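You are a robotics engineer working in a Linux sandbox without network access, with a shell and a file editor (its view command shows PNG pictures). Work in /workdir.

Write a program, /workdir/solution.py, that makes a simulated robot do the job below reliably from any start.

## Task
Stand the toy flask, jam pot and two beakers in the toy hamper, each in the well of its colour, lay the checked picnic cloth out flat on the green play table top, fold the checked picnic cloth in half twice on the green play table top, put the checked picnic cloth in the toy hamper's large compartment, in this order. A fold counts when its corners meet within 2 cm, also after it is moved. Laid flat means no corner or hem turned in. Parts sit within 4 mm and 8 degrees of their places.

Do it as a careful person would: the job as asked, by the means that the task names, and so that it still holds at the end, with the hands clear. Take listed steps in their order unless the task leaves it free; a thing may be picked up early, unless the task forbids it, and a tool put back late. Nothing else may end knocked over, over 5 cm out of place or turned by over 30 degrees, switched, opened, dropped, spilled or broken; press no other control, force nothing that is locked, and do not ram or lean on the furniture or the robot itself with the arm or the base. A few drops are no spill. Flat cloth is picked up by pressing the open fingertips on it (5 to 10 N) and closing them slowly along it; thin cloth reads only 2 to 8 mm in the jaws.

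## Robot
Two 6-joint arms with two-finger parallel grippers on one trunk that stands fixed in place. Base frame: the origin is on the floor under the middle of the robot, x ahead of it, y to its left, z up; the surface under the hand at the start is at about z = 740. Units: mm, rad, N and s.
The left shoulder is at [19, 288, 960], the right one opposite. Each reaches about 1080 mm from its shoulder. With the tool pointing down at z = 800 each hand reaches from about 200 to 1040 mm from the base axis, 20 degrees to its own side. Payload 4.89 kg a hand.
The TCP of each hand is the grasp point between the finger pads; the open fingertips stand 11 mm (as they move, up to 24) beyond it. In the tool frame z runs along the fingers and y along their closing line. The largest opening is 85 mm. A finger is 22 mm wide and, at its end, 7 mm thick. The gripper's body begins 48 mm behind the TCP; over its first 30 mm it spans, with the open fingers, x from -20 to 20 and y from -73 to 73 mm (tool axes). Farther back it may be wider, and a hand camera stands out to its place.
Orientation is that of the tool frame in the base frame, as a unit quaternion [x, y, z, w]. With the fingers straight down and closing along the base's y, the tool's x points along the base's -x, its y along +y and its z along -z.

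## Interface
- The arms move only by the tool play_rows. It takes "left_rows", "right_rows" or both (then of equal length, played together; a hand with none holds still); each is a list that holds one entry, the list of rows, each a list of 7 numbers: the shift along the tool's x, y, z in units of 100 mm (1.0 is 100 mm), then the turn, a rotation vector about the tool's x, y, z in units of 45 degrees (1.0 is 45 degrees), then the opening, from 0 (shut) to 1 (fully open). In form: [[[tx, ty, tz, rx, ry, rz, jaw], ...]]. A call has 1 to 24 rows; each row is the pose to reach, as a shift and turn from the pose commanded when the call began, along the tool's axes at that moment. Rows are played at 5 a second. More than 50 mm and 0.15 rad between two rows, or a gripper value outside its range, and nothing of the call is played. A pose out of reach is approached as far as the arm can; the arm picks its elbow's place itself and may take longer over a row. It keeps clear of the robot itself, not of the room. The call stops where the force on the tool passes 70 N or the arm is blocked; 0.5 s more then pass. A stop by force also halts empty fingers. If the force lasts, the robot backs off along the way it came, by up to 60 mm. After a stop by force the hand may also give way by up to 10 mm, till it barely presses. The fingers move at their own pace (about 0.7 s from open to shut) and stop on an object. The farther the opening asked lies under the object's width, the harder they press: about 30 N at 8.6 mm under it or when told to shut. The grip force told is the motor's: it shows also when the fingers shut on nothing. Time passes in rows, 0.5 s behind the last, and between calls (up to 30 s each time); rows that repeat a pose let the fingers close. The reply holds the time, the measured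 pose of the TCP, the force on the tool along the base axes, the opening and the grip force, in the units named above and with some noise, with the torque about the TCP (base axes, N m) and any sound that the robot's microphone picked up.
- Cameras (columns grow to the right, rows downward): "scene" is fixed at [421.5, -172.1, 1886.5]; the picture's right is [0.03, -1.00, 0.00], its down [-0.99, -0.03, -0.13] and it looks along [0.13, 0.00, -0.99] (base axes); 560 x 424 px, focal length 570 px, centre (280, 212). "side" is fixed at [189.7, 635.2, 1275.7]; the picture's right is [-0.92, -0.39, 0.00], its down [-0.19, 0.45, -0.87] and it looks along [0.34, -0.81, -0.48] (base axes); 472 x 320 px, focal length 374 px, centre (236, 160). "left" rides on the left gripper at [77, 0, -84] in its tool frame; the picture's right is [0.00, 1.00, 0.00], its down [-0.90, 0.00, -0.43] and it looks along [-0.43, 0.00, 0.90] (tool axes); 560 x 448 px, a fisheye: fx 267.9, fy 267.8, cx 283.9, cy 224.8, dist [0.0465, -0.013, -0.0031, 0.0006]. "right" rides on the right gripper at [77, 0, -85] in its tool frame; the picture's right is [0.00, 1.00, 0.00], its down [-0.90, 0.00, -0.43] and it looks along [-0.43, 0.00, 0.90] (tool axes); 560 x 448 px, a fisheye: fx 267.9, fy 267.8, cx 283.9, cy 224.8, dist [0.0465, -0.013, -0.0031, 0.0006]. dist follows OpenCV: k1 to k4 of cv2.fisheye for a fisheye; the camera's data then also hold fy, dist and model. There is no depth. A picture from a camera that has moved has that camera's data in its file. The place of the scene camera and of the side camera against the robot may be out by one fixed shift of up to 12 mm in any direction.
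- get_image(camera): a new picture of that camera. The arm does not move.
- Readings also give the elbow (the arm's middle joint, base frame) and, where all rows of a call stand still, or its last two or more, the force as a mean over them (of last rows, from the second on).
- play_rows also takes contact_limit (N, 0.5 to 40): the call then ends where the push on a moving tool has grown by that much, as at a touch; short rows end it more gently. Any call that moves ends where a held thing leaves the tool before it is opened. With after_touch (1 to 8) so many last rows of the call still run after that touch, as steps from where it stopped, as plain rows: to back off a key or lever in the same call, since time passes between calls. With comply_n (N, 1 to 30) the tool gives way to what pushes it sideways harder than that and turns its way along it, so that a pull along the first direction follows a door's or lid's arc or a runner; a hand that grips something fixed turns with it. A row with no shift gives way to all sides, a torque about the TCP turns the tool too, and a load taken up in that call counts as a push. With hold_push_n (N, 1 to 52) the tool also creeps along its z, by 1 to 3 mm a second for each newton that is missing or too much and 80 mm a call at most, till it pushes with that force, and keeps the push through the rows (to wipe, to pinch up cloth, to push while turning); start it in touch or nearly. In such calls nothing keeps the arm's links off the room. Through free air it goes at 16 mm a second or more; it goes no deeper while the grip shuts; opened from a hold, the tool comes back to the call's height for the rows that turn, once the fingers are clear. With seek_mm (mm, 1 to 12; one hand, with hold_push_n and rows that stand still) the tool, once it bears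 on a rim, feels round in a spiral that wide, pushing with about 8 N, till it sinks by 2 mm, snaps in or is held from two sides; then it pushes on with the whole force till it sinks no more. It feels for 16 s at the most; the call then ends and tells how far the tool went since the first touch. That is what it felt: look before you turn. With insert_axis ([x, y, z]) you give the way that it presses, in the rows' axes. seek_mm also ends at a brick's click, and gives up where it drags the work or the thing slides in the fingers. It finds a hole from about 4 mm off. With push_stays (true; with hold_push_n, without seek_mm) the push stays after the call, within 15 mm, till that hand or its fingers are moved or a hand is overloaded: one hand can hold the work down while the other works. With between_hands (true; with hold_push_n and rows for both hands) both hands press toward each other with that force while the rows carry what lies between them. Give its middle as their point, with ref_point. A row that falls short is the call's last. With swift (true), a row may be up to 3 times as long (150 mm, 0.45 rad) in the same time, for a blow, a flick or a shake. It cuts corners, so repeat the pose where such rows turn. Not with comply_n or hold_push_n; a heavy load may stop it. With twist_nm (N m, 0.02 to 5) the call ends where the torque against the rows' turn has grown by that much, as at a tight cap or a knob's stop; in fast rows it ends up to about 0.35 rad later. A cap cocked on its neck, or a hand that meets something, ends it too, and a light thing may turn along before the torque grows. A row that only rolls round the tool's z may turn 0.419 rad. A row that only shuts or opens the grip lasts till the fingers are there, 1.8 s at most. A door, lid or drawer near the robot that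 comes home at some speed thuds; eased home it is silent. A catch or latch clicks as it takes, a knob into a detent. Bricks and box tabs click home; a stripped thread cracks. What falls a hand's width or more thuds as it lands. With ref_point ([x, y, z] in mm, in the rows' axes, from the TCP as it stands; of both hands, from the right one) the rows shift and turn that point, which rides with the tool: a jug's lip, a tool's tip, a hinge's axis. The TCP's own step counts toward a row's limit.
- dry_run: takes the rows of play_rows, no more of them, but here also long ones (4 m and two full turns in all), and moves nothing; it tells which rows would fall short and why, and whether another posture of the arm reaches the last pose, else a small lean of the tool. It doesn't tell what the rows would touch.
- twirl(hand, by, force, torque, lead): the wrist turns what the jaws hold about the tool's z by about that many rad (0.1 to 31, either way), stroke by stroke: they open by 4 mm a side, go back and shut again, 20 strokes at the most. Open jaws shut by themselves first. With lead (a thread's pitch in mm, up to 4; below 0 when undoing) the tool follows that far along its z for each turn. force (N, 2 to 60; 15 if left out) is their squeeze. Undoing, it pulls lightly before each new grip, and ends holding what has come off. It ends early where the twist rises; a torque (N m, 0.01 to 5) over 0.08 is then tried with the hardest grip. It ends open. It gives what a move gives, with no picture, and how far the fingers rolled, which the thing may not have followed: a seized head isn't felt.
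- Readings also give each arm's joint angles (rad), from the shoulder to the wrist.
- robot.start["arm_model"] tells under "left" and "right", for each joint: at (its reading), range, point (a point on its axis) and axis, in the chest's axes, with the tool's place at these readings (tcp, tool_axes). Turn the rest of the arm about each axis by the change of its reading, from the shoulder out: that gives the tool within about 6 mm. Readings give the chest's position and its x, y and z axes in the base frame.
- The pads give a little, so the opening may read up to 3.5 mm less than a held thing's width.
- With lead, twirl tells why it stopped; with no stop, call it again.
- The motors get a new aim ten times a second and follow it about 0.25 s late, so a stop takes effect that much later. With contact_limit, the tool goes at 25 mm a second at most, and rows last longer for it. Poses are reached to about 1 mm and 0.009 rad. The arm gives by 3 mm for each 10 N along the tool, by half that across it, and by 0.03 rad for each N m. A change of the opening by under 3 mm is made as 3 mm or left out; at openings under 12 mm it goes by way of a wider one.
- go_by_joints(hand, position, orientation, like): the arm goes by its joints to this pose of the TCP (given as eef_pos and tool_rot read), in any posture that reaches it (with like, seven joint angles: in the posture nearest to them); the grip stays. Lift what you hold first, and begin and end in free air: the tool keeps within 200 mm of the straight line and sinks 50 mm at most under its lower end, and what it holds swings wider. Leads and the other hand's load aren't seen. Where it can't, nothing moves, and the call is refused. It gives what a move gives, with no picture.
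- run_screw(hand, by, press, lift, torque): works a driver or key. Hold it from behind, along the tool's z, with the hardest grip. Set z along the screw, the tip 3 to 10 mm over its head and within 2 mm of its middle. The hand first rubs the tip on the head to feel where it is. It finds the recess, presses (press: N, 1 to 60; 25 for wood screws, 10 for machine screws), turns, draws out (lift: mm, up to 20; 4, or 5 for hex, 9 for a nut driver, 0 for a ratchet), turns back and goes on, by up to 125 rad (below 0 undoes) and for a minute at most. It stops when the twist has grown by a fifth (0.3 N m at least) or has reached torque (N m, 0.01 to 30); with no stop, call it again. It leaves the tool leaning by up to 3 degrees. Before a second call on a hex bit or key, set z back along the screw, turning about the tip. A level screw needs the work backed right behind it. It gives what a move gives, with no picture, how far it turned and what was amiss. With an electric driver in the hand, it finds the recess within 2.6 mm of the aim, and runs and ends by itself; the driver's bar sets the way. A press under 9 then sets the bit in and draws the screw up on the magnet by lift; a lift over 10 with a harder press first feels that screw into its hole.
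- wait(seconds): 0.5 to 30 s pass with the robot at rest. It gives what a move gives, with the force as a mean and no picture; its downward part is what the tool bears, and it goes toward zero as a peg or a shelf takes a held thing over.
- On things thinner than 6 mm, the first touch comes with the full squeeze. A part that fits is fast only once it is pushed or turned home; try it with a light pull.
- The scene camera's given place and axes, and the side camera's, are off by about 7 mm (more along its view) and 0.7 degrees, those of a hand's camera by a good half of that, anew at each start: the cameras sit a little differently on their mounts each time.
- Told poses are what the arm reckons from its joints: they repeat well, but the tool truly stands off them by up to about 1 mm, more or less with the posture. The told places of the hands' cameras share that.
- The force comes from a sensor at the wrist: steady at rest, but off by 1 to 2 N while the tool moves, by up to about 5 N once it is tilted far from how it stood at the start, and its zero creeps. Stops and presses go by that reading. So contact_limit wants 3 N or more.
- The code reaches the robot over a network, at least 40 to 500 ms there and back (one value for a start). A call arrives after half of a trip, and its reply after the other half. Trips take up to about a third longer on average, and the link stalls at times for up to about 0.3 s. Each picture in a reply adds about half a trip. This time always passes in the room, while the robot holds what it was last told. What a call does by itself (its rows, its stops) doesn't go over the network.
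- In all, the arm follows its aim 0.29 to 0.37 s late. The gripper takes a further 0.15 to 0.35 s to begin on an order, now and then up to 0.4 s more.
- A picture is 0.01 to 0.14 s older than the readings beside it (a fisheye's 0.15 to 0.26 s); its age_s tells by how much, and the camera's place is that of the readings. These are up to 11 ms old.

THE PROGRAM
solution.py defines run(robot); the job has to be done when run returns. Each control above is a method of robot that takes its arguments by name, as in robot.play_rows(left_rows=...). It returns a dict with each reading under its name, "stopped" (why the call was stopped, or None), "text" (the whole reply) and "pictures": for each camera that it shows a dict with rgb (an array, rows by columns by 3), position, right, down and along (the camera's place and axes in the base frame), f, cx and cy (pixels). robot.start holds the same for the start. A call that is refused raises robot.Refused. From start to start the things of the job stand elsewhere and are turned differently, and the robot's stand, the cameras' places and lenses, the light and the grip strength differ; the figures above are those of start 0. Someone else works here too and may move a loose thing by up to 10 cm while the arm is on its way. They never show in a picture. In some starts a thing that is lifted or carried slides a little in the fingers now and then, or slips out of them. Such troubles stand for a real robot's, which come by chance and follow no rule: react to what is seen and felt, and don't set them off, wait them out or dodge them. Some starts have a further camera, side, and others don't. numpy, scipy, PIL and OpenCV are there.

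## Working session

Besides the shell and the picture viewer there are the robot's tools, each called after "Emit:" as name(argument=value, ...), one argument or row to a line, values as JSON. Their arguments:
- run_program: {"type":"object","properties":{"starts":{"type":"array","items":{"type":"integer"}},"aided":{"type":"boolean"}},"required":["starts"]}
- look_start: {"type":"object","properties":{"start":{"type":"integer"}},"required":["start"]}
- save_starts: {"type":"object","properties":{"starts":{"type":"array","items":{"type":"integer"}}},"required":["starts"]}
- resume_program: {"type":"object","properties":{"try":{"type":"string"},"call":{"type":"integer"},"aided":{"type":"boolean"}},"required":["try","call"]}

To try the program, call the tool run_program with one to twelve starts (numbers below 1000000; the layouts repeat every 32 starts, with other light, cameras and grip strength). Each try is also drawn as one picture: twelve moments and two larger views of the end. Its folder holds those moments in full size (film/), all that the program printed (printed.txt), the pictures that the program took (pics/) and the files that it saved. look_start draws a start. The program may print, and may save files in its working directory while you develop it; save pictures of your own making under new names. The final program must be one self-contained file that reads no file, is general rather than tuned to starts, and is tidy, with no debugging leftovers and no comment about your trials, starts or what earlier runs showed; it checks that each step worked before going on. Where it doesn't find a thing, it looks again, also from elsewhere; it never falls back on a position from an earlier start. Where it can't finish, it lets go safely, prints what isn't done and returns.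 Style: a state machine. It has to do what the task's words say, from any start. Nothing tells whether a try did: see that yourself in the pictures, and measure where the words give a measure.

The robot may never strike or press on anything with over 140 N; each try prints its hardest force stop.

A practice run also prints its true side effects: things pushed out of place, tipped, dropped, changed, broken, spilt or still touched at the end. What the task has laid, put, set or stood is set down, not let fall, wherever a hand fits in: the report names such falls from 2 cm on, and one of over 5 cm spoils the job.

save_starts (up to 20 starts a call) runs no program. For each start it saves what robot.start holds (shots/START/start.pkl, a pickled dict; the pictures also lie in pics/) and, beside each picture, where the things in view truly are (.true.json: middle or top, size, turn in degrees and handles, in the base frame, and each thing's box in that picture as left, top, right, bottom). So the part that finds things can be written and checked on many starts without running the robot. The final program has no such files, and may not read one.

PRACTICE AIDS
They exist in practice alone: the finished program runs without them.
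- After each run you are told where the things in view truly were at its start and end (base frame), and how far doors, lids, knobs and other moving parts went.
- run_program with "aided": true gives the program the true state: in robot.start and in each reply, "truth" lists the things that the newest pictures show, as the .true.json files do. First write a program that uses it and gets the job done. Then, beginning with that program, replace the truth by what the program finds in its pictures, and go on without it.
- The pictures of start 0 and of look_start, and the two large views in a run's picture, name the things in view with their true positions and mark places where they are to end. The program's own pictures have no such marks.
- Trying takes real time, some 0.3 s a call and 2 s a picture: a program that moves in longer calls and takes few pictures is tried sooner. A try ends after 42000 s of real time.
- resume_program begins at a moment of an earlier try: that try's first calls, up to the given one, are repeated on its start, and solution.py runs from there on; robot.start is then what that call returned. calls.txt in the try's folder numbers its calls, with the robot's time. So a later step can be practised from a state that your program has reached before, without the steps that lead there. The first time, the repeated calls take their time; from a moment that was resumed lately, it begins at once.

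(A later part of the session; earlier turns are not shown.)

```bash
cd /workdir/dev; cat p5*.py
```

```text
# ---------------------------------------------------------------------------------------- planning

Site = namedtuple("Site", "point outward cost draw", defaults=(0.0,))
Plan = namedtuple("Plan", "grips carry lay swing goal cost")


class Grip(namedtuple("Grip", "pose outward cost draw", defaults=(0.0, 0.0))):
    """Where open fingertips touch down on the cloth, and how far the hand draws inward while they shut."""

    @property
    def shift(self):
        return at(-self.draw * heading(self.outward), 0.0)


def poses_of(grips):
    return {hand: grip.pose for hand, grip in grips.items()}


class Room:
    """What the arms have to keep clear of, and poses and ways that do so."""

    SPARE = 4.0
    LEANS = np.arange(-0.8, 0.81, 0.1)

    def __init__(self, table, hamper):
        self.table, self.hamper = table, hamper
        self.loose, self.stood = {}, []

    @property
    def compartment(self):
        return Frame(self.hamper.world(COMPARTMENT), self.hamper.yaw)

    def in_well(self, toy):
        return Sighting(toy, at(self.hamper.world(toy.well), HAMPER_FLOOR_Z + toy.height / 2), UP)

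    def slack(self, hand, pose):
        """How far the arm is, in this pose, from its limits and from anything in the room."""
        posture = Posture(hand, pose)
        balls, index = posture.balls, np.arange(len(Posture.RADII))
        (x, y), z = np.moveaxis(self.table.local(balls), -1, 0), balls[..., 2]
        gaps = [TABLE_HALF[0] + GAP_TO_BACK_WALL - x,
                TABLE_HALF[1] + y + np.where(z - Posture.RADII > SILL_Z, GAP_TO_SIDE_WALL, GAP_TO_SILL),
                np.where(index < Posture.HAND_AND_WRIST, norm(np.maximum(np.abs(balls[..., :2]) - CHEST_HALF, 0)), np.inf)]
        local = self.hamper.local(balls)
        blocks = [(np.where(index < Posture.FINGERTIPS, np.inf, np.maximum(-TABLE_HALF[0] - x, 0)), TABLE_Z),
                  (norm(np.maximum(NEIGHBOUR_CORNER - self.table.local(balls), 0)), TABLE_Z + 4)]
        blocks += [(norm(np.maximum(np.abs(local - middle) - half, 0)), HAMPER_RIM_Z) for middle, half in HAMPER_WALLS]
        for thing in [*self.loose.values(), *map(self.in_well, self.stood)]:
            toy = thing.toy
            radius, rise = (toy.radius, toy.height / 2) if thing.upright else (toy.height / 2, toy.radius)
            blocks.append((np.maximum(norm((balls - thing.middle)[..., :2]) - radius, 0), thing.middle[2] + rise))
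        gaps += [np.hypot(beside, np.maximum(z - top, 0)) - 18 * (index >= Posture.HAND) for beside, top in blocks]
        return np.minimum(posture.slack, np.min(np.min(gaps, axis=0) - Posture.RADII, axis=-1))

    def reaching(self, hand, pose):
        """The pose, leaned no more than it takes to reach it and clear the walls."""
        if self.slack(hand, pose) >= 2 * self.SPARE:
            return pose
        leaned = pose.but(lean=pose.lean + self.extra_leans(hand, pose.tip))
        return leaned[np.argmax(np.minimum(self.slack(hand, leaned), 2 * self.SPARE))]

    def extra_leans(self, hand, point):
        away = bearing(point - ARM_BASE[hand])
        ways = heading(np.array([away, *self.table.yaw - np.pi * np.array([0.25, 0.5, 0.0, 1.0]), away + np.pi]))
        return (np.arange(0.0, 1.21, 0.1)[:, None, None] * ways).reshape(-1, 2)

    def viewpoint(self, target, distance, yaw=0.1, aslant=0.1):
        """A pose from which the right hand's camera sees the target."""
        poses = Pose(target, yaw, self.extra_leans(RIGHT, target))
        poses = poses.shifted(-poses.rot @ (distance * unit([-aslant, 0.0, 1.0]) + CAMERA_MOUNT))
        return poses[np.argmax(np.minimum(self.slack(RIGHT, poses), 2 * self.SPARE))]

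    def is_clear(self, poses, stations):
        """Whether the way through the stations is free; arms that start in a tight spot may not go deeper."""
        path = path_through(poses, [{}, *stations], 25.0)
        gap = gap_between(*(Posture(hand, path[hand]).balls for hand in HANDS)) - self.SPARE
        slacks = [gap, *(self.slack(hand, path[hand]) for hand in HANDS)]
        return all(slack.min() >= min(0.0, slack[0] - 2) for slack in slacks)

    def way(self, poses, goals, height):
        """Stations that take the hands up, across at the height and down to their goals without meeting."""
        park = {hand: {hand: PARKED[hand].but(opening=poses[hand].opening)} for hand in HANDS}
        single = {hand: {hand: goals[hand]} if hand in goals else {} for hand in HANDS}
        orders = ([goals], [single[RIGHT], single[LEFT]], [single[LEFT], single[RIGHT]],
                  [park[LEFT], single[RIGHT], single[LEFT]], [park[RIGHT], single[LEFT], single[RIGHT]],
                  [{**park[LEFT], **park[RIGHT]}, goals])
        for legs, level in product(orders, (height, height + 70)):
            now, stations = dict(poses), []
            for leg in filter(None, legs):
                for part in (0.0, 0.5, 1.0):
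                    between = {hand: Pose(*Pose.split(now[hand].numbers * (1 - part) + goal.numbers * part))
                               for hand, goal in leg.items()}
                    stations.append({hand: self.reaching(hand, pose.shifted(UP * max(level - pose.tip[2], 0)))
                                     for hand, pose in between.items()})
                stations.append(leg)
                now.update(leg)
            if self.is_clear(poses, stations):
                return stations
        return None

    def ways_down(self, tips):
        """Series of shifts that bring cloth held at these tips onto a free part of the table, the simplest first."""
        def is_free(points, margin):
            return max(self.table.beyond(TABLE_HALF, points).max(), -self.hamper.beyond(HAMPER_HALF, points).min()) < -margin

        height = tips[:, 2].min() - TABLE_Z
        spots = self.table.world(list(product(range(-130, 131, 65), range(-280, 41, 40))))
        if height < 130 and is_free(tips, 5):
            yield [(12 - height) * UP]
        for spot in sorted(spots, key=lambda spot: norm(spot - HANDY_PLACE)):
            across, rise = spot - tips[:, :2].mean(axis=0), max(300 - height, 0)
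            if is_free(tips[:, :2] + across, 90):
                yield [rise * UP, at(across, rise), at(across, 12 - height)]

    def level_poses(self, hand, point, yaw, opening):
        """Poses whose level jaws touch down at the point, and a cost for each: endless where it isn't free."""
        leans = self.LEANS[:, None] * heading(yaw)
        ahead, rise = 8 * unit(leans) * ramp(norm(leans), 0.0, 0.2)[:, None], FINGER_HALF_WIDTH * np.sin(norm(leans))
        poses = Pose(point + at(ahead, rise), yaw, leans, opening)
        return poses, np.where(self.slack(hand, poses) >= self.SPARE, norm(leans) + norm(leans) ** 2, np.inf)

    def side_by_side(self, choices):
        """The cheapest poses, out of each hand's choices, that keep clear of each other, and their cost."""
        costs = sum(np.ix_(*(cost for _, cost in choices.values())))
        if len(choices) == 2 and np.isfinite(costs.min()):
            one, other = (Posture(hand, poses).balls for hand, (poses, _) in choices.items())
            costs = np.where(gap_between(one[:, None], other) >= 4 * self.SPARE, costs, np.inf)
        best = np.unravel_index(costs.argmin(), costs.shape)
        return {hand: poses[index] for (hand, (poses, _)), index in zip(choices.items(), best)}, costs.min()

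    def grips(self, sites, opening):
        """The ways for the hands to pinch, each at one of its sites, cheapest first."""
        choices = {hand: [] for hand in sites}
        for hand in sites:
            for site, flip in product(sites[hand], (-0.5, 0.5)):
                away = bearing(site.point - ARM_BASE[hand])
                yaw = away + wrap(site.outward + flip * np.pi - away)
                poses, costs = self.level_poses(hand, site.point, yaw, opening)
                if np.isfinite(costs.min()) and self.table.beyond(TABLE_HALF, site.point) < -18:
                    choices[hand].append((site, (poses, costs + site.cost + 0.02 * abs(yaw - away))))
        ways = []
        for chosen in product(*choices.values()):
            poses, cost = self.side_by_side({hand: choice for hand, (_, choice) in zip(sites, chosen)})
            if np.isfinite(cost):
                ways.append({hand: Grip(poses[hand], site.outward, cost / len(sites), site.draw)
                             for hand, (site, _) in zip(sites, chosen)})
        return sorted(ways, key=lambda way: sum(grip.cost for grip in way.values()))

    def slides(self, spots, start, goal):
        """Ways, each with its cost, in which open fingertips on these spots of the cloth slide it from frame to frame.

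        The fingers spread a little on the way, which keeps the cloth taut, and they turn it away from the table's edge.
        """
        swing, pair = goal.yaw - start.yaw, len(spots) == 2
        for hands, yaws in product(permutations(HANDS) if pair else [[RIGHT]],
                                   product(np.arange(-2, 2.1, 1 if pair else 0.25) * np.pi, repeat=len(spots))):
            stations, cost = [], 0.0
            for part in np.linspace(0, 1, 2 + int(3 * abs(swing))):
                detour = 35 * min(abs(swing), 1.0) * np.sin(np.pi * part) * heading(self.table.yaw)
                frame = Frame(start.origin + (goal.origin - start.origin) * part + detour, start.yaw + swing * part)
                points = at(frame.world(np.array(spots) * (1 + 0.02 * abs(swing) * part)), TABLE_Z + 2)
                poses, leaning = self.side_by_side({hand: self.level_poses(hand, point, frame.yaw + yaw, 60.0)
                                                    for hand, point, yaw in zip(hands, points, yaws)})
                stations.append({hand: poses[hand].but(tip=at(point, poses[hand].tip[2])) for hand, point in zip(hands, points)})
                cost += leaning + sum(0.01 * abs(pose.yaw) for pose in poses.values())
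                if np.isinf(cost):
                    break
            else:
                if self.is_clear({**PARKED, **stations[0]}, stations):
                    yield cost, stations

    def stations(self, route_for):
        """What the best way along a route costs, endlessly much if there is none, and its stations.

        The route depends on how far a hand leans as it scoops. The flatter it lies, the less it wedges the cloth aside.
        """
        best = dict.fromkeys(HANDS, (np.inf, []))
        for lean in (1.1, 1.0, 0.9, 0.8, 0.7, 0.6):
            route = route_for(lean)
            steps, scooping = [step for part in route for step in part], len(route.enter) + len(route.shut)
            for hand, aslant, flip in product(HANDS, (0.2, 0.35, 0.1, 0.0, -0.2, -0.4, -0.55), (0.0, -np.pi, np.pi)):
                cost, poses = 1.1 - lean + 0.6 * abs(aslant - 0.2) + 0.03 * abs(flip), []
                for ideal in (step.pose(hand, self.table, aslant, flip) for step in steps):
                    if cost >= best[hand][0]:
                        break
                    pose = ideal if len(poses) < scooping or self.slack(hand, ideal) >= 0 else self.reaching(hand, ideal)
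                    poses.append(pose.shifted(ideal.lower_fingertip - pose.lower_fingertip))
                    is_free = self.slack(hand, poses[-1]) >= (2 if len(poses) == 1 else -2)
                    cost += 2 * norm(pose.lean - ideal.lean) / len(steps) if is_free else np.inf
                best[hand] = min(best[hand], (cost, poses), key=lambda entry: entry[0])
        stations = [dict(zip(HANDS, pair)) for pair in zip(*(poses for _, poses in best.values()))]
        if not stations or not self.way(PARKED, stations[0], TRAVEL_Z):
            return np.inf, None
        gap = gap_between(*(Posture(hand, path).balls for hand, path in path_through(stations[0], stations, 25.0).items())).min()
        remaining = iter(stations)
        return (sum(cost for cost, _ in best.values()) + (max(20 - gap, 0) / 15) ** 2,
                Route(*(list(islice(remaining, len(part))) for part in route)))

    def places(self, hold, tips):
        """Frames, each with a cost, in which the cloth fits on the table and the tips reach, now and next time."""
        origins = Map(self.table, TABLE_HALF, 12.0).points[..., :2].reshape(-1, 1, 2)
        border, places = np.vstack([spaced(np.array(hold.footprint), 30.0), hold.footprint]), []
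        border = np.vstack([border, border.mean(axis=0)])
        for yaw in self.table.yaw + np.radians((0, 15, 30) if hold.dip else np.arange(-180, 180, 15)):
            points = origins + rotated(border, yaw)
            crowding = np.maximum(self.table.beyond(TABLE_HALF - 30, points), -self.hamper.beyond(HAMPER_HALF + 45, points))
            cost = (np.maximum(crowding.max(axis=1), 0) / 24) ** 3 + hold.keenness * abs(wrap(yaw - hold.lead))
            cost += norm(points.mean(axis=1) - HANDY_PLACE) / 500
            cost += 2 * ramp(norm(origins + rotated(hold.next_grips, yaw) - ARM_BASE[LEFT][:2]).min(axis=1), 930, 1030)
            for (hand, tip), back in product(tips.items(), (0,) if hold.dip else (0, hold.slope[0][0])):
                spots = origins[:, 0] + rotated(tip - (back, 0), yaw)
                distance, (x, y) = norm(spots - ARM_BASE[hand][:2]), self.table.local(spots).T
                cost += 0.3 * ramp(distance, 950, 1090) if back else 1.3 * ramp(distance, 900, 1100)
                cost[(distance > 1090) | (x > TABLE_HALF[0] - 45) | (y < 70 - TABLE_HALF[1])] = np.inf
            for _ in range(3):
                best = cost.argmin()
                places.append((cost[best], Frame(origins[best, 0], yaw)))
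                cost[norm(origins[:, 0] - origins[best]) < 20] = np.inf
        return [place for place in places if place[0] < 6]

    def track(self, goal, hold, tips):
        """The frames and heights that held cloth is drawn through to the goal.

        With a dip, the free hem first hangs below the table's near edge, which combs it backward.
        """
        if not hold.dip:
            return [(Frame(goal.world((-back, 0)), goal.yaw), height) for back, height in hold.slope]
        landing = [(back, height) for back, height in hold.slope if height < hold.dip]
        track = self.track(goal, Hold(landing, 0), tips)
        while self.table.local(track[0][0].world(tips))[:, 0].max() > -TABLE_HALF[0] - 40:
            (origin, yaw), _ = track[0]
            bend = np.clip(self.table.yaw - yaw, -0.12, 0.12)
            track.insert(0, (Frame(origin - 20 * heading(yaw + bend / 2), yaw + bend), hold.dip))
        return [(track[0][0], hold.slope[0][1]), *track[:-len(landing):3], *track[-len(landing):]]

    def carrying(self, grips, start, goal, hold):
        """The plan that takes the pinched cloth from the start frame to the goal frame, or None."""
        spots = {hand: start.local(grip.pose.tip + grip.shift) for hand, grip in grips.items()}
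        wide = {hand: hold.widened(spot) for hand, spot in spots.items()}
        track, floor = self.track(goal, hold, list(wide.values())), floor_under(goal.origin, self.hamper)
        first, top = track[0]
        first_swing = wrap(first.yaw - start.yaw)
        swing = first_swing + goal.yaw - first.yaw
        choices = {}
        for hand, grip in grips.items():
            yaw = grip.pose.yaw + swing
            poses = Pose(at(goal.world(wide[hand]), floor + track[-1][1] + FINGER_HALF_WIDTH * np.sin(np.abs(self.LEANS))),
                         yaw, self.LEANS[:, None] * heading(yaw), 0.0)
            cost = 0.5 * norm(poses.lean) + 0.6 * norm(poses.lean - rotated(grip.pose.lean, swing))
            opened = poses.but(opening=44.0).shifted(at(hold.stroke * heading(grip.outward + swing), 0))
            choices[hand] = poses, np.where(np.minimum(self.slack(hand, poses), self.slack(hand, opened)) >= 1, cost, np.inf)
        ends, cost = self.side_by_side(choices)
        if np.isinf(cost):
            return None

        def station(frame, tips, height, part=1.0):
            turned = frame.yaw - first.yaw + first_swing
            return {hand: self.reaching(hand, Pose(
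                at(frame.world(tips[hand]), floor + height), grip.pose.yaw + turned,
                rotated(grip.pose.lean * (1 - part) + rotated(ends[hand].lean, -swing) * part, turned), 0.0))
                for hand, grip in grips.items()}

        carry = [station(Frame(start.origin + (first.origin - start.origin) * part, first.yaw - first_swing * (1 - part)),
                         spots, top, part) for part in np.linspace(0, 1, 5)]
        lay = [station(frame, wide, height) for frame, height in track[:-1]] + [ends]
        if not self.is_clear({**PARKED, **poses_of(grips)}, carry + lay):
            return None
        return Plan(grips, carry, lay, swing, goal, cost)

    def plan(self, ways, start, places, hold):
        """The cheapest plan out of the ways to grip and the places to lay the cloth, or None."""
        tries = []
        for grips, (cost, goal) in product(ways, places):
            swing = wrap(goal.yaw - start.yaw)
            line = bearing(grips[RIGHT].pose.tip - grips[LEFT].pose.tip) + swing if len(grips) == 2 else -1.0
            rolls = [bearing(goal.origin - ARM_BASE[hand][:2]) - grip.pose.yaw - swing for hand, grip in grips.items()]
            if -2.6 < line < 0.6 and np.max(np.abs(rolls)) < np.pi:
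                tries.append((cost + sum(grip.cost for grip in grips.values()) + 0.1 * abs(swing), grips, goal))
        best, failures = None, Counter()
        for cost, grips, goal in sorted(tries, key=lambda entry: entry[0]):
            if best and cost > best.cost - 0.15 or sum(failures.values()) > 160:
                break
            if failures[id(grips)] < 12 and failures[id(goal)] < 4:
                plan = self.carrying(grips, start, goal, hold)
                if plan and (not best or cost + plan.cost < best.cost):
                    best = plan._replace(cost=cost + plan.cost)
                failures.update((id(grips), id(goal)))
        return best

    def plan_on_table(self, ways, start, hold):
        """The cheapest plan that lays the cloth on the table: over its edge, else down a long or a short slope."""
        plans, plain = [], hold._replace(dip=0.0)
        kinds = [(plain, 1.5), (plain._replace(slope=np.array(hold.slope) * (0.82, 1.0)), 2.0)]
        for kind, cost in [(hold, 0.0), *kinds] if hold.dip else [(kind, cost - 1.5) for kind, cost in kinds]:
            if ways and not any(plan.cost < cost + 1.0 for plan in plans):
                tips = {hand: hold.widened(start.local(grip.pose.tip)) for hand, grip in ways[0].items()}
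                plan = self.plan(ways, start, self.places(kind, tips), kind)
                plans += [plan._replace(cost=plan.cost + cost)] if plan else []
        return min(plans, key=lambda plan: plan.cost, default=None)


class Hold(namedtuple("Hold", "slope stroke footprint next_grips lead keenness widen dip",
                      defaults=((), [(0, 0)], 0.0, 0.25, 0.0, 0.0))):
    """How held cloth comes down, in a frame at the held corner, hem or fold with x the way that it is drawn.

    The slope lists the tips' distances back from the end and their heights. The hands move apart by widen
    before it, and outward by the stroke as they open. The lead is the heading that suits best, and the
    keenness is what each rad off it costs.
    """

    def widened(self, tip):
        return tip + (0, np.sign(tip[1]) * self.widen / 2)


HANDY_PLACE = np.array([620.0, -100.0])
LANDING = [(30, 38), (-10, 30), (0, 6)]
CORNER_HOLD = Hold([(410, 380), *LANDING], 27, [(20, 0), (-260, 100), (-390, 0), (-260, -100)], [(-45, 0)], 2.0)
HALF_CLOTH = CLOTH_SIDE / 2 * np.array([(0, -1), (0, 1), (-1, 1), (-1, -1)])
FOLD_HOLD = Hold([(200, 150), (200, 124), (140, 98), (60, 48), (0, 5)], 0, HALF_CLOTH, side_middles(HALF_CLOTH)[::2], dip=65.0)


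def hem_hold(span, widen, surer_side, true_hem):
    """Both hands on one edge. Unless they are a side's length apart, some cloth lies beyond the less sure corner.

    A true hem is best drawn over the table's edge; any other edge may be a fold with more cloth ahead of it.
    """
    skew = np.arccos(min(CLOTH_SIDE / span, 1.0))
    beyond = 0.8 * (CLOTH_SIDE * (np.cos(skew) + np.sin(skew)) - span)
    left, right = (span / 2 + (beyond if way * surer_side < 0 else 0.0) for way in (1, -1))
    front, back = 25 if true_hem else 65, -4 - CLOTH_SIDE * np.cos(skew)
    footprint = np.array([(front, -span / 2), (front, span / 2), (back, left), (back, -right)])
    return Hold([(310, 290), (300, 245), (160, 125), *LANDING], 27, footprint, side_middles(footprint),
                keenness=1.0 if true_hem else 0.25, widen=widen, dip=120.0 * true_hem)


def corner_sites(cloth, corner, hamper, lead, paired):
    """Where to pinch with both fingertips on the cloth next to a corner: across either edge, or along the middle.

    A hem held at both ends is best pinched along its length, for a flap that leads the way is apt to turn under.
    """
    middle, sites = unit(corner.sides.sum(axis=0)), []
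    for inward in (*(unit(middle - side * (side @ middle)) for side in corner.sides), middle):
        if inward is middle:
            spots, cost = corner.point + (CORNER_INSET + np.arange(8, 24, 3)[:, None]) * middle, 0.5 * ramp(corner.angle, 0.9, 1.4)
        else:
            along = unit(middle - inward * (inward @ middle))
            spots, cost = corner.point + CORNER_INSET * inward + np.arange(14, 40, 3)[:, None] * along, 0.0
        leading = -inward @ heading(lead)
        cost, draw = cost + (1.4 * abs(leading) if paired else 0.4 * (1 - leading)), paired * CORNER_PINCH / 4 * (1 - leading ** 2)
        for index, spot in enumerate(spots):
            if cloth.depth(spot + 26 * inward) > 7 and cloth.depth(spot - 22 * inward) > 2:
                sites.append(Site(at(spot, floor_under(spot, hamper) + 5), bearing(-inward), cost + 0.12 * index, draw))
                break
    return sites


class Step(namedtuple("Step", "tips height roll lean opening", defaults=(0.0,))):
    """Both hands as they lean in to hold a cloth's side edges by their faces; the roll turns the held end over.

    The places of the lower fingertips are given in the table's frame, the left one first.
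    """

    def pose(self, hand, table, aslant, flip):
        """Pointing aslant toward the table keeps the knuckles off its edge.

        A hand that has to lean the other way still closes along that edge; it dips less and keeps back while it is low.
        A flip of half a turn changes only the side that the hand's camera is on.
        """
        height = self.height + 0.4 * min(aslant, 0) * min(self.height, 0)
        back = 1.3 * self.lean * max(0.05 - aslant, 0) * max(8 - height, 0) * (self.roll == 0)
        tips = table.world(self.tips - (back, 0))
        ahead, skew = bearing(left_of(tips[1] - tips[0])), SIDE[hand] * aslant * max(np.cos(self.roll), -1.0 * (aslant > 0))
        pose = Pose(at(tips[HANDS.index(hand)], TABLE_Z + height), ahead + skew * (aslant > 0) + flip + SIDE[hand] * self.roll,
                    -SIDE[hand] * self.lean * left_of(heading(ahead + skew)), self.opening)
        return pose.shifted(pose.tip - pose.lower_fingertip)

    def opened(self, opening, out=0.0, up=0.0):
        return self._replace(tips=self.tips + out * OUTWARD, height=self.height + up, opening=opening)

    def leaving(self, out, rise):
        """Steps that draw the lower fingertips out from under the cloth, with the upper ones well clear of it."""
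        return [self.opened(13.0, 3), self.opened(34.0, 3), self.opened(34.0, out, rise), self.opened(34.0, out + 13, rise + 35)]


Route = namedtuple("Route", "enter shut lift land leave")
OUTWARD = np.array([(0.0, 1.0), (0.0, -1.0)])


class Strip(namedtuple("Strip", "near far")):
    """Folded cloth at the table's near edge: its near and its far corners in the table's frame, the left ones first."""

    @classmethod
    def of(cls, corners):
        return cls(*(end[np.argsort(-end[:, 1])] for end in corners[np.argsort(corners[:, 0])].reshape(2, 2, 2)))

    @property
    def overhang(self):
        return -TABLE_HALF[0] - self.near[:, 0]

    def tips(self, inset):
        part = (-TABLE_HALF[0] - GRIP_OFF_EDGE - self.near[:, :1]) / (self.far - self.near)[:, :1]
        return self.near + part * (self.far - self.near) - inset * OUTWARD

    def scoop(self, inset, lean):
        """Steps that bring the lower fingertips under the drooping side edges, and steps that raise them as the jaws shut."""
        held = Step(self.tips(inset), 1.0, 0.0, lean)
        widest = min((35 + inset / np.tan(lean)) / np.sin(lean), 62.0)
        depth = widest * np.sin(lean) - 18
        beside, back = held.opened(widest, inset + 11), held._replace(tips=held.tips - (6, 0)).opened(widest, inset + 11)
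        return ([back._replace(height=14), back._replace(height=-11), beside._replace(height=-11),
                 beside._replace(height=1 - depth), held.opened(widest, 0, -depth)],
                [held.opened(opening, 0, -depth * (opening / widest) ** 2) for opening in (*np.linspace(widest - 5, 14, 7), 0.0)])

    def folding(self, drawn, lean):
        """The route that lays the near end on the far one, once the cloth is drawn that far toward the robot."""
        inset, along = 15, unit(self.far - self.near)
        tips = self.tips(inset)
        beyond_tips = (tips - self.near)[:, :1] - 4 + drawn / 30
        start, end = tips - (drawn, 0), self.far - inset * OUTWARD - along * beyond_tips - (drawn, 0)
        rising = [(-0.06, 50, 0.4)] if drawn else [(0.03, 20, 0.25), (0.16, 56, 0.8)]
        rising += [(0.33, 105, 1.3), (0.5, norm(end - start).mean() / 2 - 14, np.pi / 2)]
        lift, land = ([Step(start + part * (end - start) - 3 * np.sin(roll) * OUTWARD, height, roll, leaning)
                       for part, height, roll, leaning in half] for half in (
            [(part, height, roll, min(lean + height / 300, 1.05)) for part, height, roll in rising],
            [(0.67, 105, 1.85, 1.05), (0.85, 52, 2.35, 0.95), (0.96, 24, 2.9, 0.85), (1.0, 11, np.pi, 0.85)]))
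        return Route(*self.scoop(inset, lean), lift, land, land[-1].leaving(inset + 11, 2))

    def packing(self, place, lean):
        """The route that hangs the cloth by its near end and draws it over the far rim into the compartment's frame.

        The rim combs the free corners backward. The hands come a little closer, since rolling them stretches the
        cloth between their fingertips.
        """
        inset = 20
        tips = self.tips(inset + 4)
        length, across = np.mean(self.far[:, 0] - tips[:, 0]), norm(tips[0] - tips[1]) / 2 * OUTWARD
        behind, over, short, end = (place.world(across + (x, 0)) for x in (114, 40, -20, CLOTH_SIDE / 4 - length))
        lift = [Step(tips + (ahead, 0), height, roll, min(lean + height / 300, 1.0)) for ahead, height, roll in (
            (0, 14, 0.0), (10, 32, 0.3), (70, 120, 0.8), (110, length + 50, 0.9))]
        land = [Step(behind, length + 12, 0.9, 1.0), Step(over, 102, 0.7, 0.9), Step(short, 55, 0.35, 0.8),
                Step(end + 2 * OUTWARD, 15, 0.0, 0.55)]
        return Route(*self.scoop(inset, lean), [*lift, Step(behind, length + 50, 0.9, 1.0)], land, land[-1].leaving(19, 16))
```

```bash
cd /workdir/dev; sed -n 1,470p p6_job.py
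```

```text
# ---------------------------------------------------------------------------------------- the job

class State(Enum):
    SURVEY = "find the table and the hamper"
    STAND_TOYS = "stand the toys in their wells"
    SEE_CLOTH = "see how the cloth lies"
    LAY_FLAT = "lay the cloth out flat"
    SMOOTH = "smooth the cloth"
    UNCURL = "turn a corner of the cloth out"
    FOLD_ONCE = "fold the cloth in half"
    SLIDE = "slide the folded cloth to the table's edge"
    FOLD_TWICE = "fold the cloth in half again"
    PACK = "put the cloth in the hamper"
    CHECK = "make sure that the hamper is packed"
    DONE = "done"


class HeldToy(namedtuple("HeldToy", "toy foot axis")):
    """A toy in the right hand: its foot and its axis in the tool's axes, from the tip."""

    @classmethod
    def of(cls, sighting, pose):
        return cls(sighting.toy, (sighting.level(0) - pose.tip) @ pose.rot, sighting.axis @ pose.rot)

    def seen_from(self, pose):
        axis = pose.rot @ self.axis
        return Sighting(self.toy, pose.tip + pose.rot @ self.foot + axis * self.toy.height / 2, axis)

    def standing(self, foot, yaw, tilt=0.0):
        """The hand's pose, or poses, that hold the toy with its foot there, upright or tilted."""
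        lean = np.arctan2(-self.axis[0], -self.axis[2])
        pose = Pose(foot, yaw, (lean - np.sign(lean) * tilt) * heading(yaw), 2 * self.toy.radius - 5)
        return pose.shifted(-pose.rot @ self.foot)

    def lying(self, spot, top_bearing):
        """The hand's pose, or poses, that lay the toy on its side at the spot."""
        return self.standing(spot + self.toy.radius * UP, wrap(top_bearing + np.pi * (self.axis[0] > 0)), np.pi / 2)


class Job:
    """The state machine: each state's method looks, acts once and returns the next state."""

    MOST_VISITS = {State.SURVEY: 5, State.STAND_TOYS: 24, State.SEE_CLOTH: 250, State.LAY_FLAT: 40, State.SMOOTH: 70,
                   State.UNCURL: 50, State.SLIDE: 30}
    MOST_TROUBLES_IN_A_ROW, TROUBLES_BEFORE_REFOLDING = 9, 3
    TOY_CARRY_Z = TABLE_Z + 63

    def __init__(self, robot):
        self.arms = Arms(robot)
        self.first_views = [View(picture, np.zeros(6)) for name, picture in robot.start["pictures"].items() if name != "side"]
        self.room = self.cloth = self.cloth_place = None
        self.toy_taken_at = None
        self.tried, self.shares, self.smoothed, self.uncurled = [], [], [], []
        self.folds_begun, self.cloth_steps_done = 0, 0
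        self.overrun, self.lengths = -1.0, None
        self.visits = Counter()

    def work(self):
        state, troubles = State.SURVEY, Counter()
        while state is not State.DONE:
            self.visits[state] += 1
            if self.visits[state] > self.MOST_VISITS.get(state, 10) or troubles[state] >= self.MOST_TROUBLES_IN_A_ROW:
                break
            if state is not State.SEE_CLOTH: print("==", state.name)  #DBG
            try:
                troubles[state], state = 0, getattr(self, state.name.lower())()
            except Trouble as trouble:
                print(f"While trying to {state.value}: {trouble}")
                self.let_go()
                if state not in (State.SURVEY, State.STAND_TOYS):
                    troubles[state] += 1
                    if troubles[state] % self.TROUBLES_BEFORE_REFOLDING == 0:
                        self.folds_begun = 0
                    state = State.SEE_CLOTH
        self.let_go()

    def steps_left(self):
        toys_stand = self.room and len(self.room.stood) == len(TOYS)
        cloth_steps = [State.LAY_FLAT, State.FOLD_ONCE, State.FOLD_TWICE, State.PACK]
        return [State.STAND_TOYS] * (not toys_stand) + cloth_steps[self.cloth_steps_done:]

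    # ------------------------------------------------------------------------------------ moving about

    def travel(self, goals, height=TRAVEL_Z):
        stations = self.room.way(self.arms.poses(), goals, height)
        if stations is None:
            raise Trouble("there is no free way for the hands")
        self.arms.move(*stations)

    def look_at(self, point, *viewpoint):
        self.travel({LEFT: PARKED[LEFT], RIGHT: self.room.viewpoint(point, *viewpoint)})
        return self.arms.look()

    def lift(self, hands, height, opening):
        """Opens the hands, so that neither finger sinks, and draws them back along their fingers."""
        poses = {hand: pose.but(opening=opening).shifted(max(opening - pose.opening, 0) / 2 * abs(pose.rot[2, 1]) * UP)
                 for hand, pose in self.arms.poses(hands).items()}
        with suppress(Trouble):
            self.arms.move(poses, {}, {hand: pose.shifted(-height * pose.rot[:, 2]) for hand, pose in poses.items()}, step=20)

    def let_go(self):
        """Puts down whatever the hands hold and takes them out of the way."""
        for step in (self.put_toy_back, self.put_cloth_down, self.open_hands, lambda: self.travel(PARKED)):
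            try:
                if self.room:
                    step()
            except Trouble as trouble:
                print(f"While letting go: {trouble}")

    def open_hands(self):
        shut = [hand for hand in HANDS if self.arms.asked[hand] < 40]
        if shut:
            self.lift(shut, 20, 44.0)

    # ------------------------------------------------------------------------------------ the room

    def survey(self):
        """Finds the table and the hamper, and from the wells how the right camera sits on its mount."""
        views, self.first_views = self.first_views or [self.arms.look(name) for name in ("scene", *HANDS)], None
        table = find_table(views)
        hampers = [(view, find_hamper(view, table)) for view in views] if table else []
        hampers = [(norm(view.position - at(found.origin, TABLE_Z)), found) for view, found in hampers if found]
        if not hampers:
            self.arms.move({hand: pose.shifted((-25, 25, 25)) for hand, pose in self.arms.poses().items()})
            raise Trouble("the table and the hamper are not in sight")
        self.room = room = Room(table, min(hampers, key=lambda entry: entry[0])[1])
        sights = []
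        for spot, distance, yaw in (((WELL_ROW_X, 0), 215, -0.4), ((WELL_ROW_X, 0), 215, 1.9), ((0, -60), 340, 1.57)):
            view = self.look_at(at(room.hamper.world(spot), WELL_RIM_Z), distance + 15 * (self.visits[State.SURVEY] - 1), yaw)
            room.hamper = find_hamper(view, table) or room.hamper
            sights.append((view, room.hamper))
        self.arms.mount_error, room.hamper = calibrate(sights, room.hamper)
        overview = self.look_at(at(table.world((-40, -100)), TABLE_Z), 440)
        closer = find_table([overview, *(view for view, _ in sights)])
        room.table = closer if closer and norm(closer.origin - table.origin) < 50 else table
        KEEP.update(cal=self.arms.mount_error, hamper=tuple(room.hamper))  #DBG
        return State.STAND_TOYS

    def follow_hamper(self, view):
        """Takes over the hamper's place from its wells, else from its outline; tells whether it was moved far."""
        room = self.room
        wells = {toy: find_well(view, toy, room.hamper) for toy in TOYS if toy not in room.stood}
        if all(found is None for found in wells.values()):
            wells = {toy: self.seat_of(toy, view) for toy in room.stood}
        shifts = [found[:2] - room.hamper.world(toy.well) for toy, found in wells.items() if found is not None]
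        print("hamper", np.round(shifts, 1).tolist())  #DBG
        if shifts:
            shift = np.median(shifts, axis=0)
            room.hamper = Frame(room.hamper.origin + shift * ramp(norm(shift), 0.0, 2.0), room.hamper.yaw)
            return False
        seen = find_hamper(view, room.table)
        if seen is None:
            raise Trouble("the hamper is not in sight")
        print("hamper outline", seen.origin - room.hamper.origin, np.degrees(seen.yaw - room.hamper.yaw).round(1))  #DBG
        moved = norm(seen.origin - room.hamper.origin) + 100 * abs(seen.yaw - room.hamper.yaw) > 8
        if moved:
            room.hamper = seen
        return moved

    # ------------------------------------------------------------------------------------ the toys

    def stand_toys(self):
        waiting = [toy for toy in TOYS if toy not in self.room.stood]
        if not waiting:
            return State.SEE_CLOTH
        toy = min(waiting, key=lambda toy: self.visits[toy] // 4)
        self.visits[toy] += 1
        if toy not in self.room.loose:
            self.search_toy(toy)
        elif self.room.loose[toy].upright:
            self.put_in_well(self.room.loose.pop(toy))
        else:
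            self.stand_up(self.room.loose.pop(toy))
        return State.STAND_TOYS

    def search_toy(self, wanted):
        """Looks from one place after another till the toy is seen, noting the other toys on the way."""
        room = self.room
        room.loose = {}
        for spot, yaw, aslant in (((20, -180), 1.57, 0.42), ((0, 0), 0.1, 0.1), ((40, -180), 0.0, 0.42), ((190, -40), 0.0, 0.3),
                                  ((-40, -420), 0.0, 0.3), ((180, -420), 0.0, 0.3), ((0, 0), 1.57, 0.42)):
            view = self.look_at(at(room.hamper.world(spot), WELL_RIM_Z), 330, yaw, aslant)
            if aslant < 0.2:
                self.follow_hamper(view)
                room.stood += [toy for toy in TOYS if toy not in room.stood and self.is_in_well(toy, view)]
            found = [find_toy(view, toy, room.table, room.hamper) for toy in TOYS if toy not in (*room.stood, *room.loose)]
            room.loose.update({sighting.toy: sighting for sighting in found if sighting})
            if wanted in (*room.stood, *room.loose):
                return
        raise Trouble(f"the {wanted.name} is not in sight")

    def seat_of(self, toy, view):
        """The toy's middle, if the view shows it standing in its well; else None."""
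        expected = self.room.in_well(toy)
        seen = expected.fitted(view, LEVEL_AXES)
        print("in well", toy.name, norm(seen.middle - expected.middle).round(1), round(seen.likeness(view, view.colour(toy.colour)), 2))  #DBG
        if norm(seen.middle - expected.middle) < 5 and seen.likeness(view, view.colour(toy.colour)) > 0.6:
            return seen.middle
        return None

    def is_in_well(self, toy, view):
        return self.seat_of(toy, view) is not None

    def toy_grip(self, sighting, purposes):
        """The best pose to take the toy in, and a function that gives the pose to put it down in once it is held.

        Each purpose gives a choice of such poses for a held toy; the first that can be served is taken.
        """
        room, toy = self.room, sighting.toy
        away = bearing(sighting.middle - ARM_BASE[RIGHT])
        turns = np.arange(-2.4, 2.5, 0.2) if sighting.upright else wrap(bearing(sighting.axis) - away + np.array([0, np.pi]))
        yaw, lean = (grid.ravel() for grid in np.meshgrid(away + turns, np.arange(-1.1, 1.11, 0.1)))
        grips = Pose(sighting.level(toy.grip_at), yaw, lean[:, None] * heading(yaw), 2 * toy.radius + 18)
        grips = grips.shifted((10 if sighting.upright else 6) * grips.rot[..., 2])
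        slack = np.minimum(room.slack(RIGHT, grips), room.slack(RIGHT, grips.shifted(70 * UP)))
        ideal = np.zeros(2) if sighting.upright else -np.pi / 4 * sighting.axis[:2]
        costs = 2 * norm(grips.lean - ideal) + 0.1 * np.abs(yaw - np.pi / 2) - ramp(slack, 0, 15)
        for places, index in product(purposes, sorted(np.flatnonzero(slack > 0), key=costs.__getitem__)[:80]):
            ends = places(HeldToy.of(sighting, grips[index]))
            free = np.minimum(room.slack(RIGHT, ends.shifted(4 * UP)), room.slack(RIGHT, ends.shifted(60 * UP))) > 0
            if free.any():
                return grips[index], lambda held: places(held)[tuple(np.argwhere(free)[0])]
        raise Trouble(f"the {toy.name} can't be reached")

    def take_toy(self, sighting, *purposes):
        """Takes the toy, looking again from above it and once more before the jaws shut."""
        arms, toy = self.arms, sighting.toy
        for _ in range(3):
            grip, place = self.toy_grip(sighting, purposes)
            self.travel({RIGHT: grip.shifted(UP * (toy.height - toy.grip_at + 35))})
            seen, sighting = sighting, find_toy(arms.look(), toy, self.room.table, self.room.hamper)
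            if sighting is None or sighting.upright != seen.upright:
                raise Trouble(f"the {toy.name} is not where it was")
            if norm(sighting.level(0) - seen.level(0)) < 5:
                break
        grip = grip.shifted(sighting.middle - seen.middle)
        touched = arms.move({RIGHT: grip.but(tip=at(grip.tip, arms.pose(RIGHT).tip[2] - 10))}, {RIGHT: grip}, contact_limit=6)
        view = arms.look()
        seen = sighting.fitted(view, LEVEL_AXES)
        print("take", toy.name, "lean %.1f" % norm(grip.lean), seen.middle - sighting.middle, round(seen.likeness(view, view.colour(toy.colour)), 2))  #DBG
        if touched or norm(seen.middle - sighting.middle) > 4 or seen.likeness(view, view.colour(toy.colour)) < 0.5:
            raise Trouble(f"the {toy.name} is not between the jaws")
        self.toy_taken_at = grip.but(opening=2 * toy.radius - 5)
        arms.move({RIGHT: self.toy_taken_at}, hold=2)
        if abs(arms.width(RIGHT) - 2 * toy.radius) > 3.8:
            raise Trouble(f"the jaws did not shut on the {toy.name}")
        return HeldToy.of(seen.fitted(arms.look(), LEVEL_AXES), arms.pose(RIGHT)), place

    def after_sliding(self, held, view):
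        """The held toy as it now sits in the jaws."""
        pose = self.arms.pose(RIGHT)
        seen = held.seen_from(pose).fitted(view, np.eye(3), pose.rot[:, 1])
        if seen.likeness(view, view.colour(held.toy.colour)) < 0.4:
            raise Trouble(f"the {held.toy.name} has shifted in the jaws")
        now = HeldToy.of(seen, pose)
        print("slid", now.foot - held.foot, (now.axis - held.axis)[0] * 57 // 1)  #DBG
        return now if norm((now.foot - held.foot) / (2.0, 2.0, 3.0)) > 1 else held

    def put_in_well(self, sighting):
        arms, room, toy = self.arms, self.room, sighting.toy
        turns = np.array([1.57, 1.3, 1.85, -1.57])
        held, place = self.take_toy(sighting, lambda held: held.standing(room.in_well(toy).level(0), room.hamper.yaw + turns))
        above = (self.TOY_CARRY_Z - HAMPER_FLOOR_Z) * UP
        for reach in (1.3, 2.6, 2.0):
            for _ in range(3):
                beside = place(held).shifted(above + at(48 * heading(room.hamper.yaw), 0))
                self.travel({RIGHT: room.reaching(RIGHT, beside)}, beside.tip[2])
                view = arms.look()
                if not self.follow_hamper(view):
                    break
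            held = self.after_sliding(held, view)
            if self.feel_for_well(place(held), above, reach):
                break
        else:
            raise Trouble(f"the {toy.name} does not go into its well")
        self.release_toy()
        if self.is_in_well(toy, arms.look()):
            room.stood.append(toy)

    def feel_for_well(self, seated, above, reach):
        """Lowers the toy gently, on the spot and then that far round it, till it sinks past the well's rim."""
        arms, rim = self.arms, (WELL_RIM_Z + 5 - HAMPER_FLOOR_Z) * UP
        arms.move({RIGHT: seated.shifted(above)}, {RIGHT: seated.shifted(rim + 4 * UP)}, step=25)
        for offset in (np.zeros(2), *reach * heading(np.arange(5) * 0.8 * np.pi + reach)):
            aim = seated.shifted(at(offset, 0))
            arms.move({RIGHT: aim.shifted(rim)}, {}, {RIGHT: aim.shifted(-6 * UP)}, step=5, contact_limit=4)
            print("set", arms.pose(RIGHT).tip - seated.tip)  #DBG
            if arms.pose(RIGHT).tip[2] < seated.tip[2] + 7:
                return True
            arms.move({RIGHT: aim.shifted(rim)})
        return False

    def stand_up(self, sighting):
        """Stands a fallen toy on a bare part of the table; where that is out of reach, first lays it more handily."""
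        room = self.room
        view = self.look_at(sighting.middle, 260)
        sighting = find_toy(view, sighting.toy, room.table, room.hamper)
        if sighting is None or sighting.upright:
            return
        grid = Map(room.table, TABLE_HALF - 20, 5.0)
        bare = np.pad(view.sample([view.green], grid.points)[0] > 0.5, 1).astype(np.uint8)
        spots = grid.points[::5, ::5][cv2.distanceTransform(bare, cv2.DIST_L2, 3)[1:-1:5, 1:-1:5] * grid.pitch > 55]
        spots = spots[np.argsort(norm(spots - sighting.middle) + norm(spots[:, :2] - HANDY_PLACE))[:12], None]
        yaws = np.array([0.0, 0.6, -0.6, 1.2, -1.2, 1.8, -1.8, 2.4, -2.4])
        homeward = bearing(ARM_BASE[RIGHT] - sighting.middle) + yaws[:5]
        held, place = self.take_toy(sighting, lambda held: held.standing(spots, yaws), lambda held: held.lying(spots, homeward))
        self.travel({RIGHT: place(held).shifted(25 * UP)})
        self.toy_taken_at = place(self.after_sliding(held, self.arms.look()))
        self.put_toy_back()

    def put_toy_back(self):
        place, self.toy_taken_at = self.toy_taken_at, None
        if place and self.arms.width(RIGHT) > place.opening + 1:
            if norm((self.arms.pose(RIGHT).tip - place.tip)[:2]) > 15:
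                self.travel({RIGHT: place.shifted(20 * UP)}, TRAVEL_Z + 15)
            self.arms.move({RIGHT: place.shifted(6 * UP)}, {RIGHT: place.shifted(-8 * UP)}, step=5, contact_limit=4)
            self.release_toy()

    def release_toy(self):
        self.toy_taken_at = None
        pose = self.arms.pose(RIGHT).but(opening=self.arms.width(RIGHT) + 9)
        self.arms.move({RIGHT: pose}, {}, {RIGHT: pose.shifted(60 * UP)}, step=25)

    # ------------------------------------------------------------------------------------ handling the cloth

    def see_cloth(self):
        """Looks at the cloth and chooses the step that its shape calls for."""
        room = self.room
        self.cloth = cloth = self.find_cloth(360 if self.folds_begun else 440)
        if self.folds_begun == 2 and room.hamper.beyond(HAMPER_HALF, cloth.centre) < 0:
            return State.CHECK
        for folds in range(self.folds_begun, 0, -1):
            if self.is_folded(cloth, folds) and (self.cloth_steps_done > folds or self.is_neat(cloth, folds)):
                self.cloth_steps_done = 1 + folds
                ready = self.strip().overhang.min() > self.overhang - 5 and self.is_lined_up()
                return (State.FOLD_TWICE, State.PACK)[folds - 1] if ready else State.SLIDE
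        self.folds_begun, self.cloth_steps_done = 0, 0
        return self.flattening_step()

    def find_cloth(self, distance):
        """The cloth as it lies now, seen whole from above."""
        room = self.room
        for spot in room.table.world([(-40, -150), (0, 130), (100, -250), (-150, -250), (150, 200)]):
            for _ in range(3):
                view = self.look_at(at(spot if self.cloth_place is None else self.cloth_place, TABLE_Z), distance)
                room.table = find_near_edge(view, room.table)
                cloth = Cloth(view, room.table, room.hamper)
                self.cloth_place = cloth.centre if cloth.seen else None
                print("SEE", TS(), *(("share %.2f" % cloth.share, cloth.whole, cloth.sides.round(), "unev %.1f" % cloth.unevenness) if cloth.seen else ()))  #DBG
                if not cloth.seen or cloth.whole:
                    break
                distance += 40
            if cloth.seen:
                return cloth
        raise Trouble("the cloth is not in sight")

    def look_beside(self):
        """A second view from a little beside the last one, to tell heights by."""
        poses = self.arms.pose(RIGHT).shifted(at(90 * heading(np.pi * np.array([0.5, -0.5, 1.0, 0.0])), 0))
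        self.travel({RIGHT: poses[np.argmax(np.minimum(self.room.slack(RIGHT, poses), 2 * Room.SPARE))]})
        return self.arms.look()

    def holding(self):
        return [hand for hand in HANDS if self.arms.asked[hand] == 0 and self.arms.width(hand) > 0.4]

    def reach_cloth(self, poses):
        """Takes the hands to the cloth and, if it lies spread or folded, makes sure that it is still there."""
        self.travel(poses)
        if self.cloth.unevenness < 14 and self.cloth.has_moved(self.arms.look()):
            raise Trouble("the cloth has been moved")

    def pinch(self, grips, push, upright=False):
        """Presses the open fingertips on the cloth and shuts them slowly, so that a ridge rises between them.

        For a ridge that stays upright, the jaws clamp it only once the fingertips are just off the table.
        """
        arms = self.arms
        self.reach_cloth(poses_of(grips))
        for wider in (0, 8, 16):
            opening = wider + float(max(grip.pose.opening for grip in grips.values()))
            if wider:
                arms.move(*({hand: grip.pose.but(opening=opening).shifted(rise * UP) for hand, grip in grips.items()}
                            for rise in (10, 10, 0)))
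            openings = [opening] * 5 + list(np.linspace(opening, 12, int(opening) // 6)[1:]) + [0.0] * 2 * (not upright)
            now = arms.poses(grips)
            with suppress(Trouble):
                arms.move(*({hand: now[hand].but(opening=jaw).shifted(grip.shift * (1 - jaw / opening))
                             for hand, grip in grips.items()} for jaw in openings), hold_push_n=push + wider / 4)
            W = [arms.width(hand) for hand in grips]  #DBG
            eased = {hand: pose.shifted((2 + ARM_GIVE * push) * UP) for hand, pose in arms.poses(grips).items()}
            with suppress(Trouble):
                arms.move(eased, {hand: pose.but(opening=0.0) for hand, pose in eased.items()}, step=3, hold=1)
            print("pinched", W, [(hand[0], arms.width(hand), round(arms.pose(hand).tip[2] - 740, 1), round(float(norm(grips[hand].pose.lean)), 1)) for hand in grips])  #DBG
            grips = {hand: grip for hand, grip in grips.items() if hand not in self.holding()}
            if not grips:
                return
        raise Trouble("the pinch missed the cloth")

    def carry(self, stations, step, **options):
        self.arms.move(*stations, step=step, hold=1, **options)
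        if len(self.holding()) < len(stations[0]):
            raise Trouble("the cloth has slipped out of the jaws")

    def open_out(self, outward, stroke):
        """Opens the jaws while they press on the cloth, which spreads the ridge; the hands give way outward."""
        poses, openings = self.arms.poses(outward), np.array([13, 13, 13, 13, 13, 20, 27, 34, 41, 48, 48])
        stations = [{hand: pose.but(opening=jaw).shifted(at(stroke * jaw / openings[-1] * heading(outward[hand]), 0))
                     for hand, pose in poses.items()} for jaw in openings]
        self.arms.move(stations[0], hold=1)
        self.arms.move(*stations[1:], hold_push_n=5)
        print("opened", [(round(self.arms.pose(h).tip[2] - 740, 1), self.arms.readings[h + "_contact_force"][2]) for h in outward])  #DBG
        self.lift(outward, 40, openings[-1])

    def lay(self, plan):
        self.arms.move(*plan.lay[:-1], step=30)
        self.arms.move(plan.lay[-1], step=8)
        SNAP(self, "laid")  #DBG
        outward = {hand: grip.outward + plan.swing for hand, grip in plan.grips.items()}
        self.tried = [np.array([plan.lay[-1][hand].tip[:2] + 60 * heading(way) for hand, way in outward.items()])]
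        self.cloth_place = plan.goal.world((-CLOTH_SIDE / 2, 0))
        self.smoothed, self.uncurled = [], []
        self.open_out(outward, CORNER_HOLD.stroke)

    def put_cloth_down(self):
        """Lowers lifted cloth onto the table; a hand that has lost its hold goes along."""
        arms, room = self.arms, self.room
        for attempt in range(3):
            poses = arms.poses()
            tips = np.array([poses[hand].tip for hand in self.holding()]).reshape(-1, 3)
            if np.all(tips[:, 2] < TABLE_Z + 25):
                return
            ways = ([{hand: room.reaching(hand, poses[hand].shifted(shift)) for hand in HANDS if arms.asked[hand] == 0}
                     for shift in shifts] for shifts in room.ways_down(tips))
            for stations in islice((way for way in ways if room.is_clear(poses, way)), attempt, attempt + 1):
                self.cloth_place = next(iter(stations[-1].values())).tip[:2]
                with suppress(Trouble):
                    arms.move(*stations, step=25)

    # ------------------------------------------------------------------------------------ laying it flat

    def lay_flat(self):
        cloth = self.cloth
        self.shares.append(cloth.share)
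        stuck = len(self.shares) > 3 and max(self.shares[-3:]) < min(self.shares[-4] + 0.05, 0.85)
        best = (-np.inf,)
        choices = [(promise - self.drawbacks(corners), corners) for promise, corners in self.choices(cloth, stuck)]
        for promise, corners in sorted(choices, key=lambda choice: -choice[0]):
            if promise > best[0]:
                for plan in self.spreading_plans(cloth, corners):
                    best = max(best, (promise - 0.25 * plan.cost, plan, corners), key=lambda entry: entry[0])
        if len(best) == 1:
            raise Trouble("no corner of the cloth can be reached")
        _, plan, corners = best
        print("CHOSE", [(TID(k.point), int(np.degrees(k.angle)), round(k.sureness, 1)) for k in corners], "d %d" % norm(corners[0].point - corners[-1].point), "merit %.1f cost %.1f swing %.1f lead %d" % (best[0], plan.cost, plan.swing, np.degrees(plan.goal.yaw)), "out", [int(np.degrees(wrap(g.outward + plan.swing - plan.goal.yaw))) for g in plan.grips.values()], "of", [(TID(k.point), round(k.sureness, 1)) for k in cloth.corners if k.sureness > .2 or TID(k.point) != "-"])  #DBG
        self.tried.append(np.array([corner.point for corner in corners]))
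        self.pinch(plan.grips, 6)
        self.carry(plan.carry[:1], 38)
        if cloth.share < 0.75:
            self.shake(plan.grips, plan.goal.yaw - plan.swing)
        self.carry(plan.carry[1:], 38)
        if len(corners) == 1:
            self.shares = []
        elif not self.is_taut_hem(corners):
            plan = self.stretch(plan, corners)
        self.lay(plan)
        return State.SEE_CLOTH

    def is_true_hem(self, corners):
```

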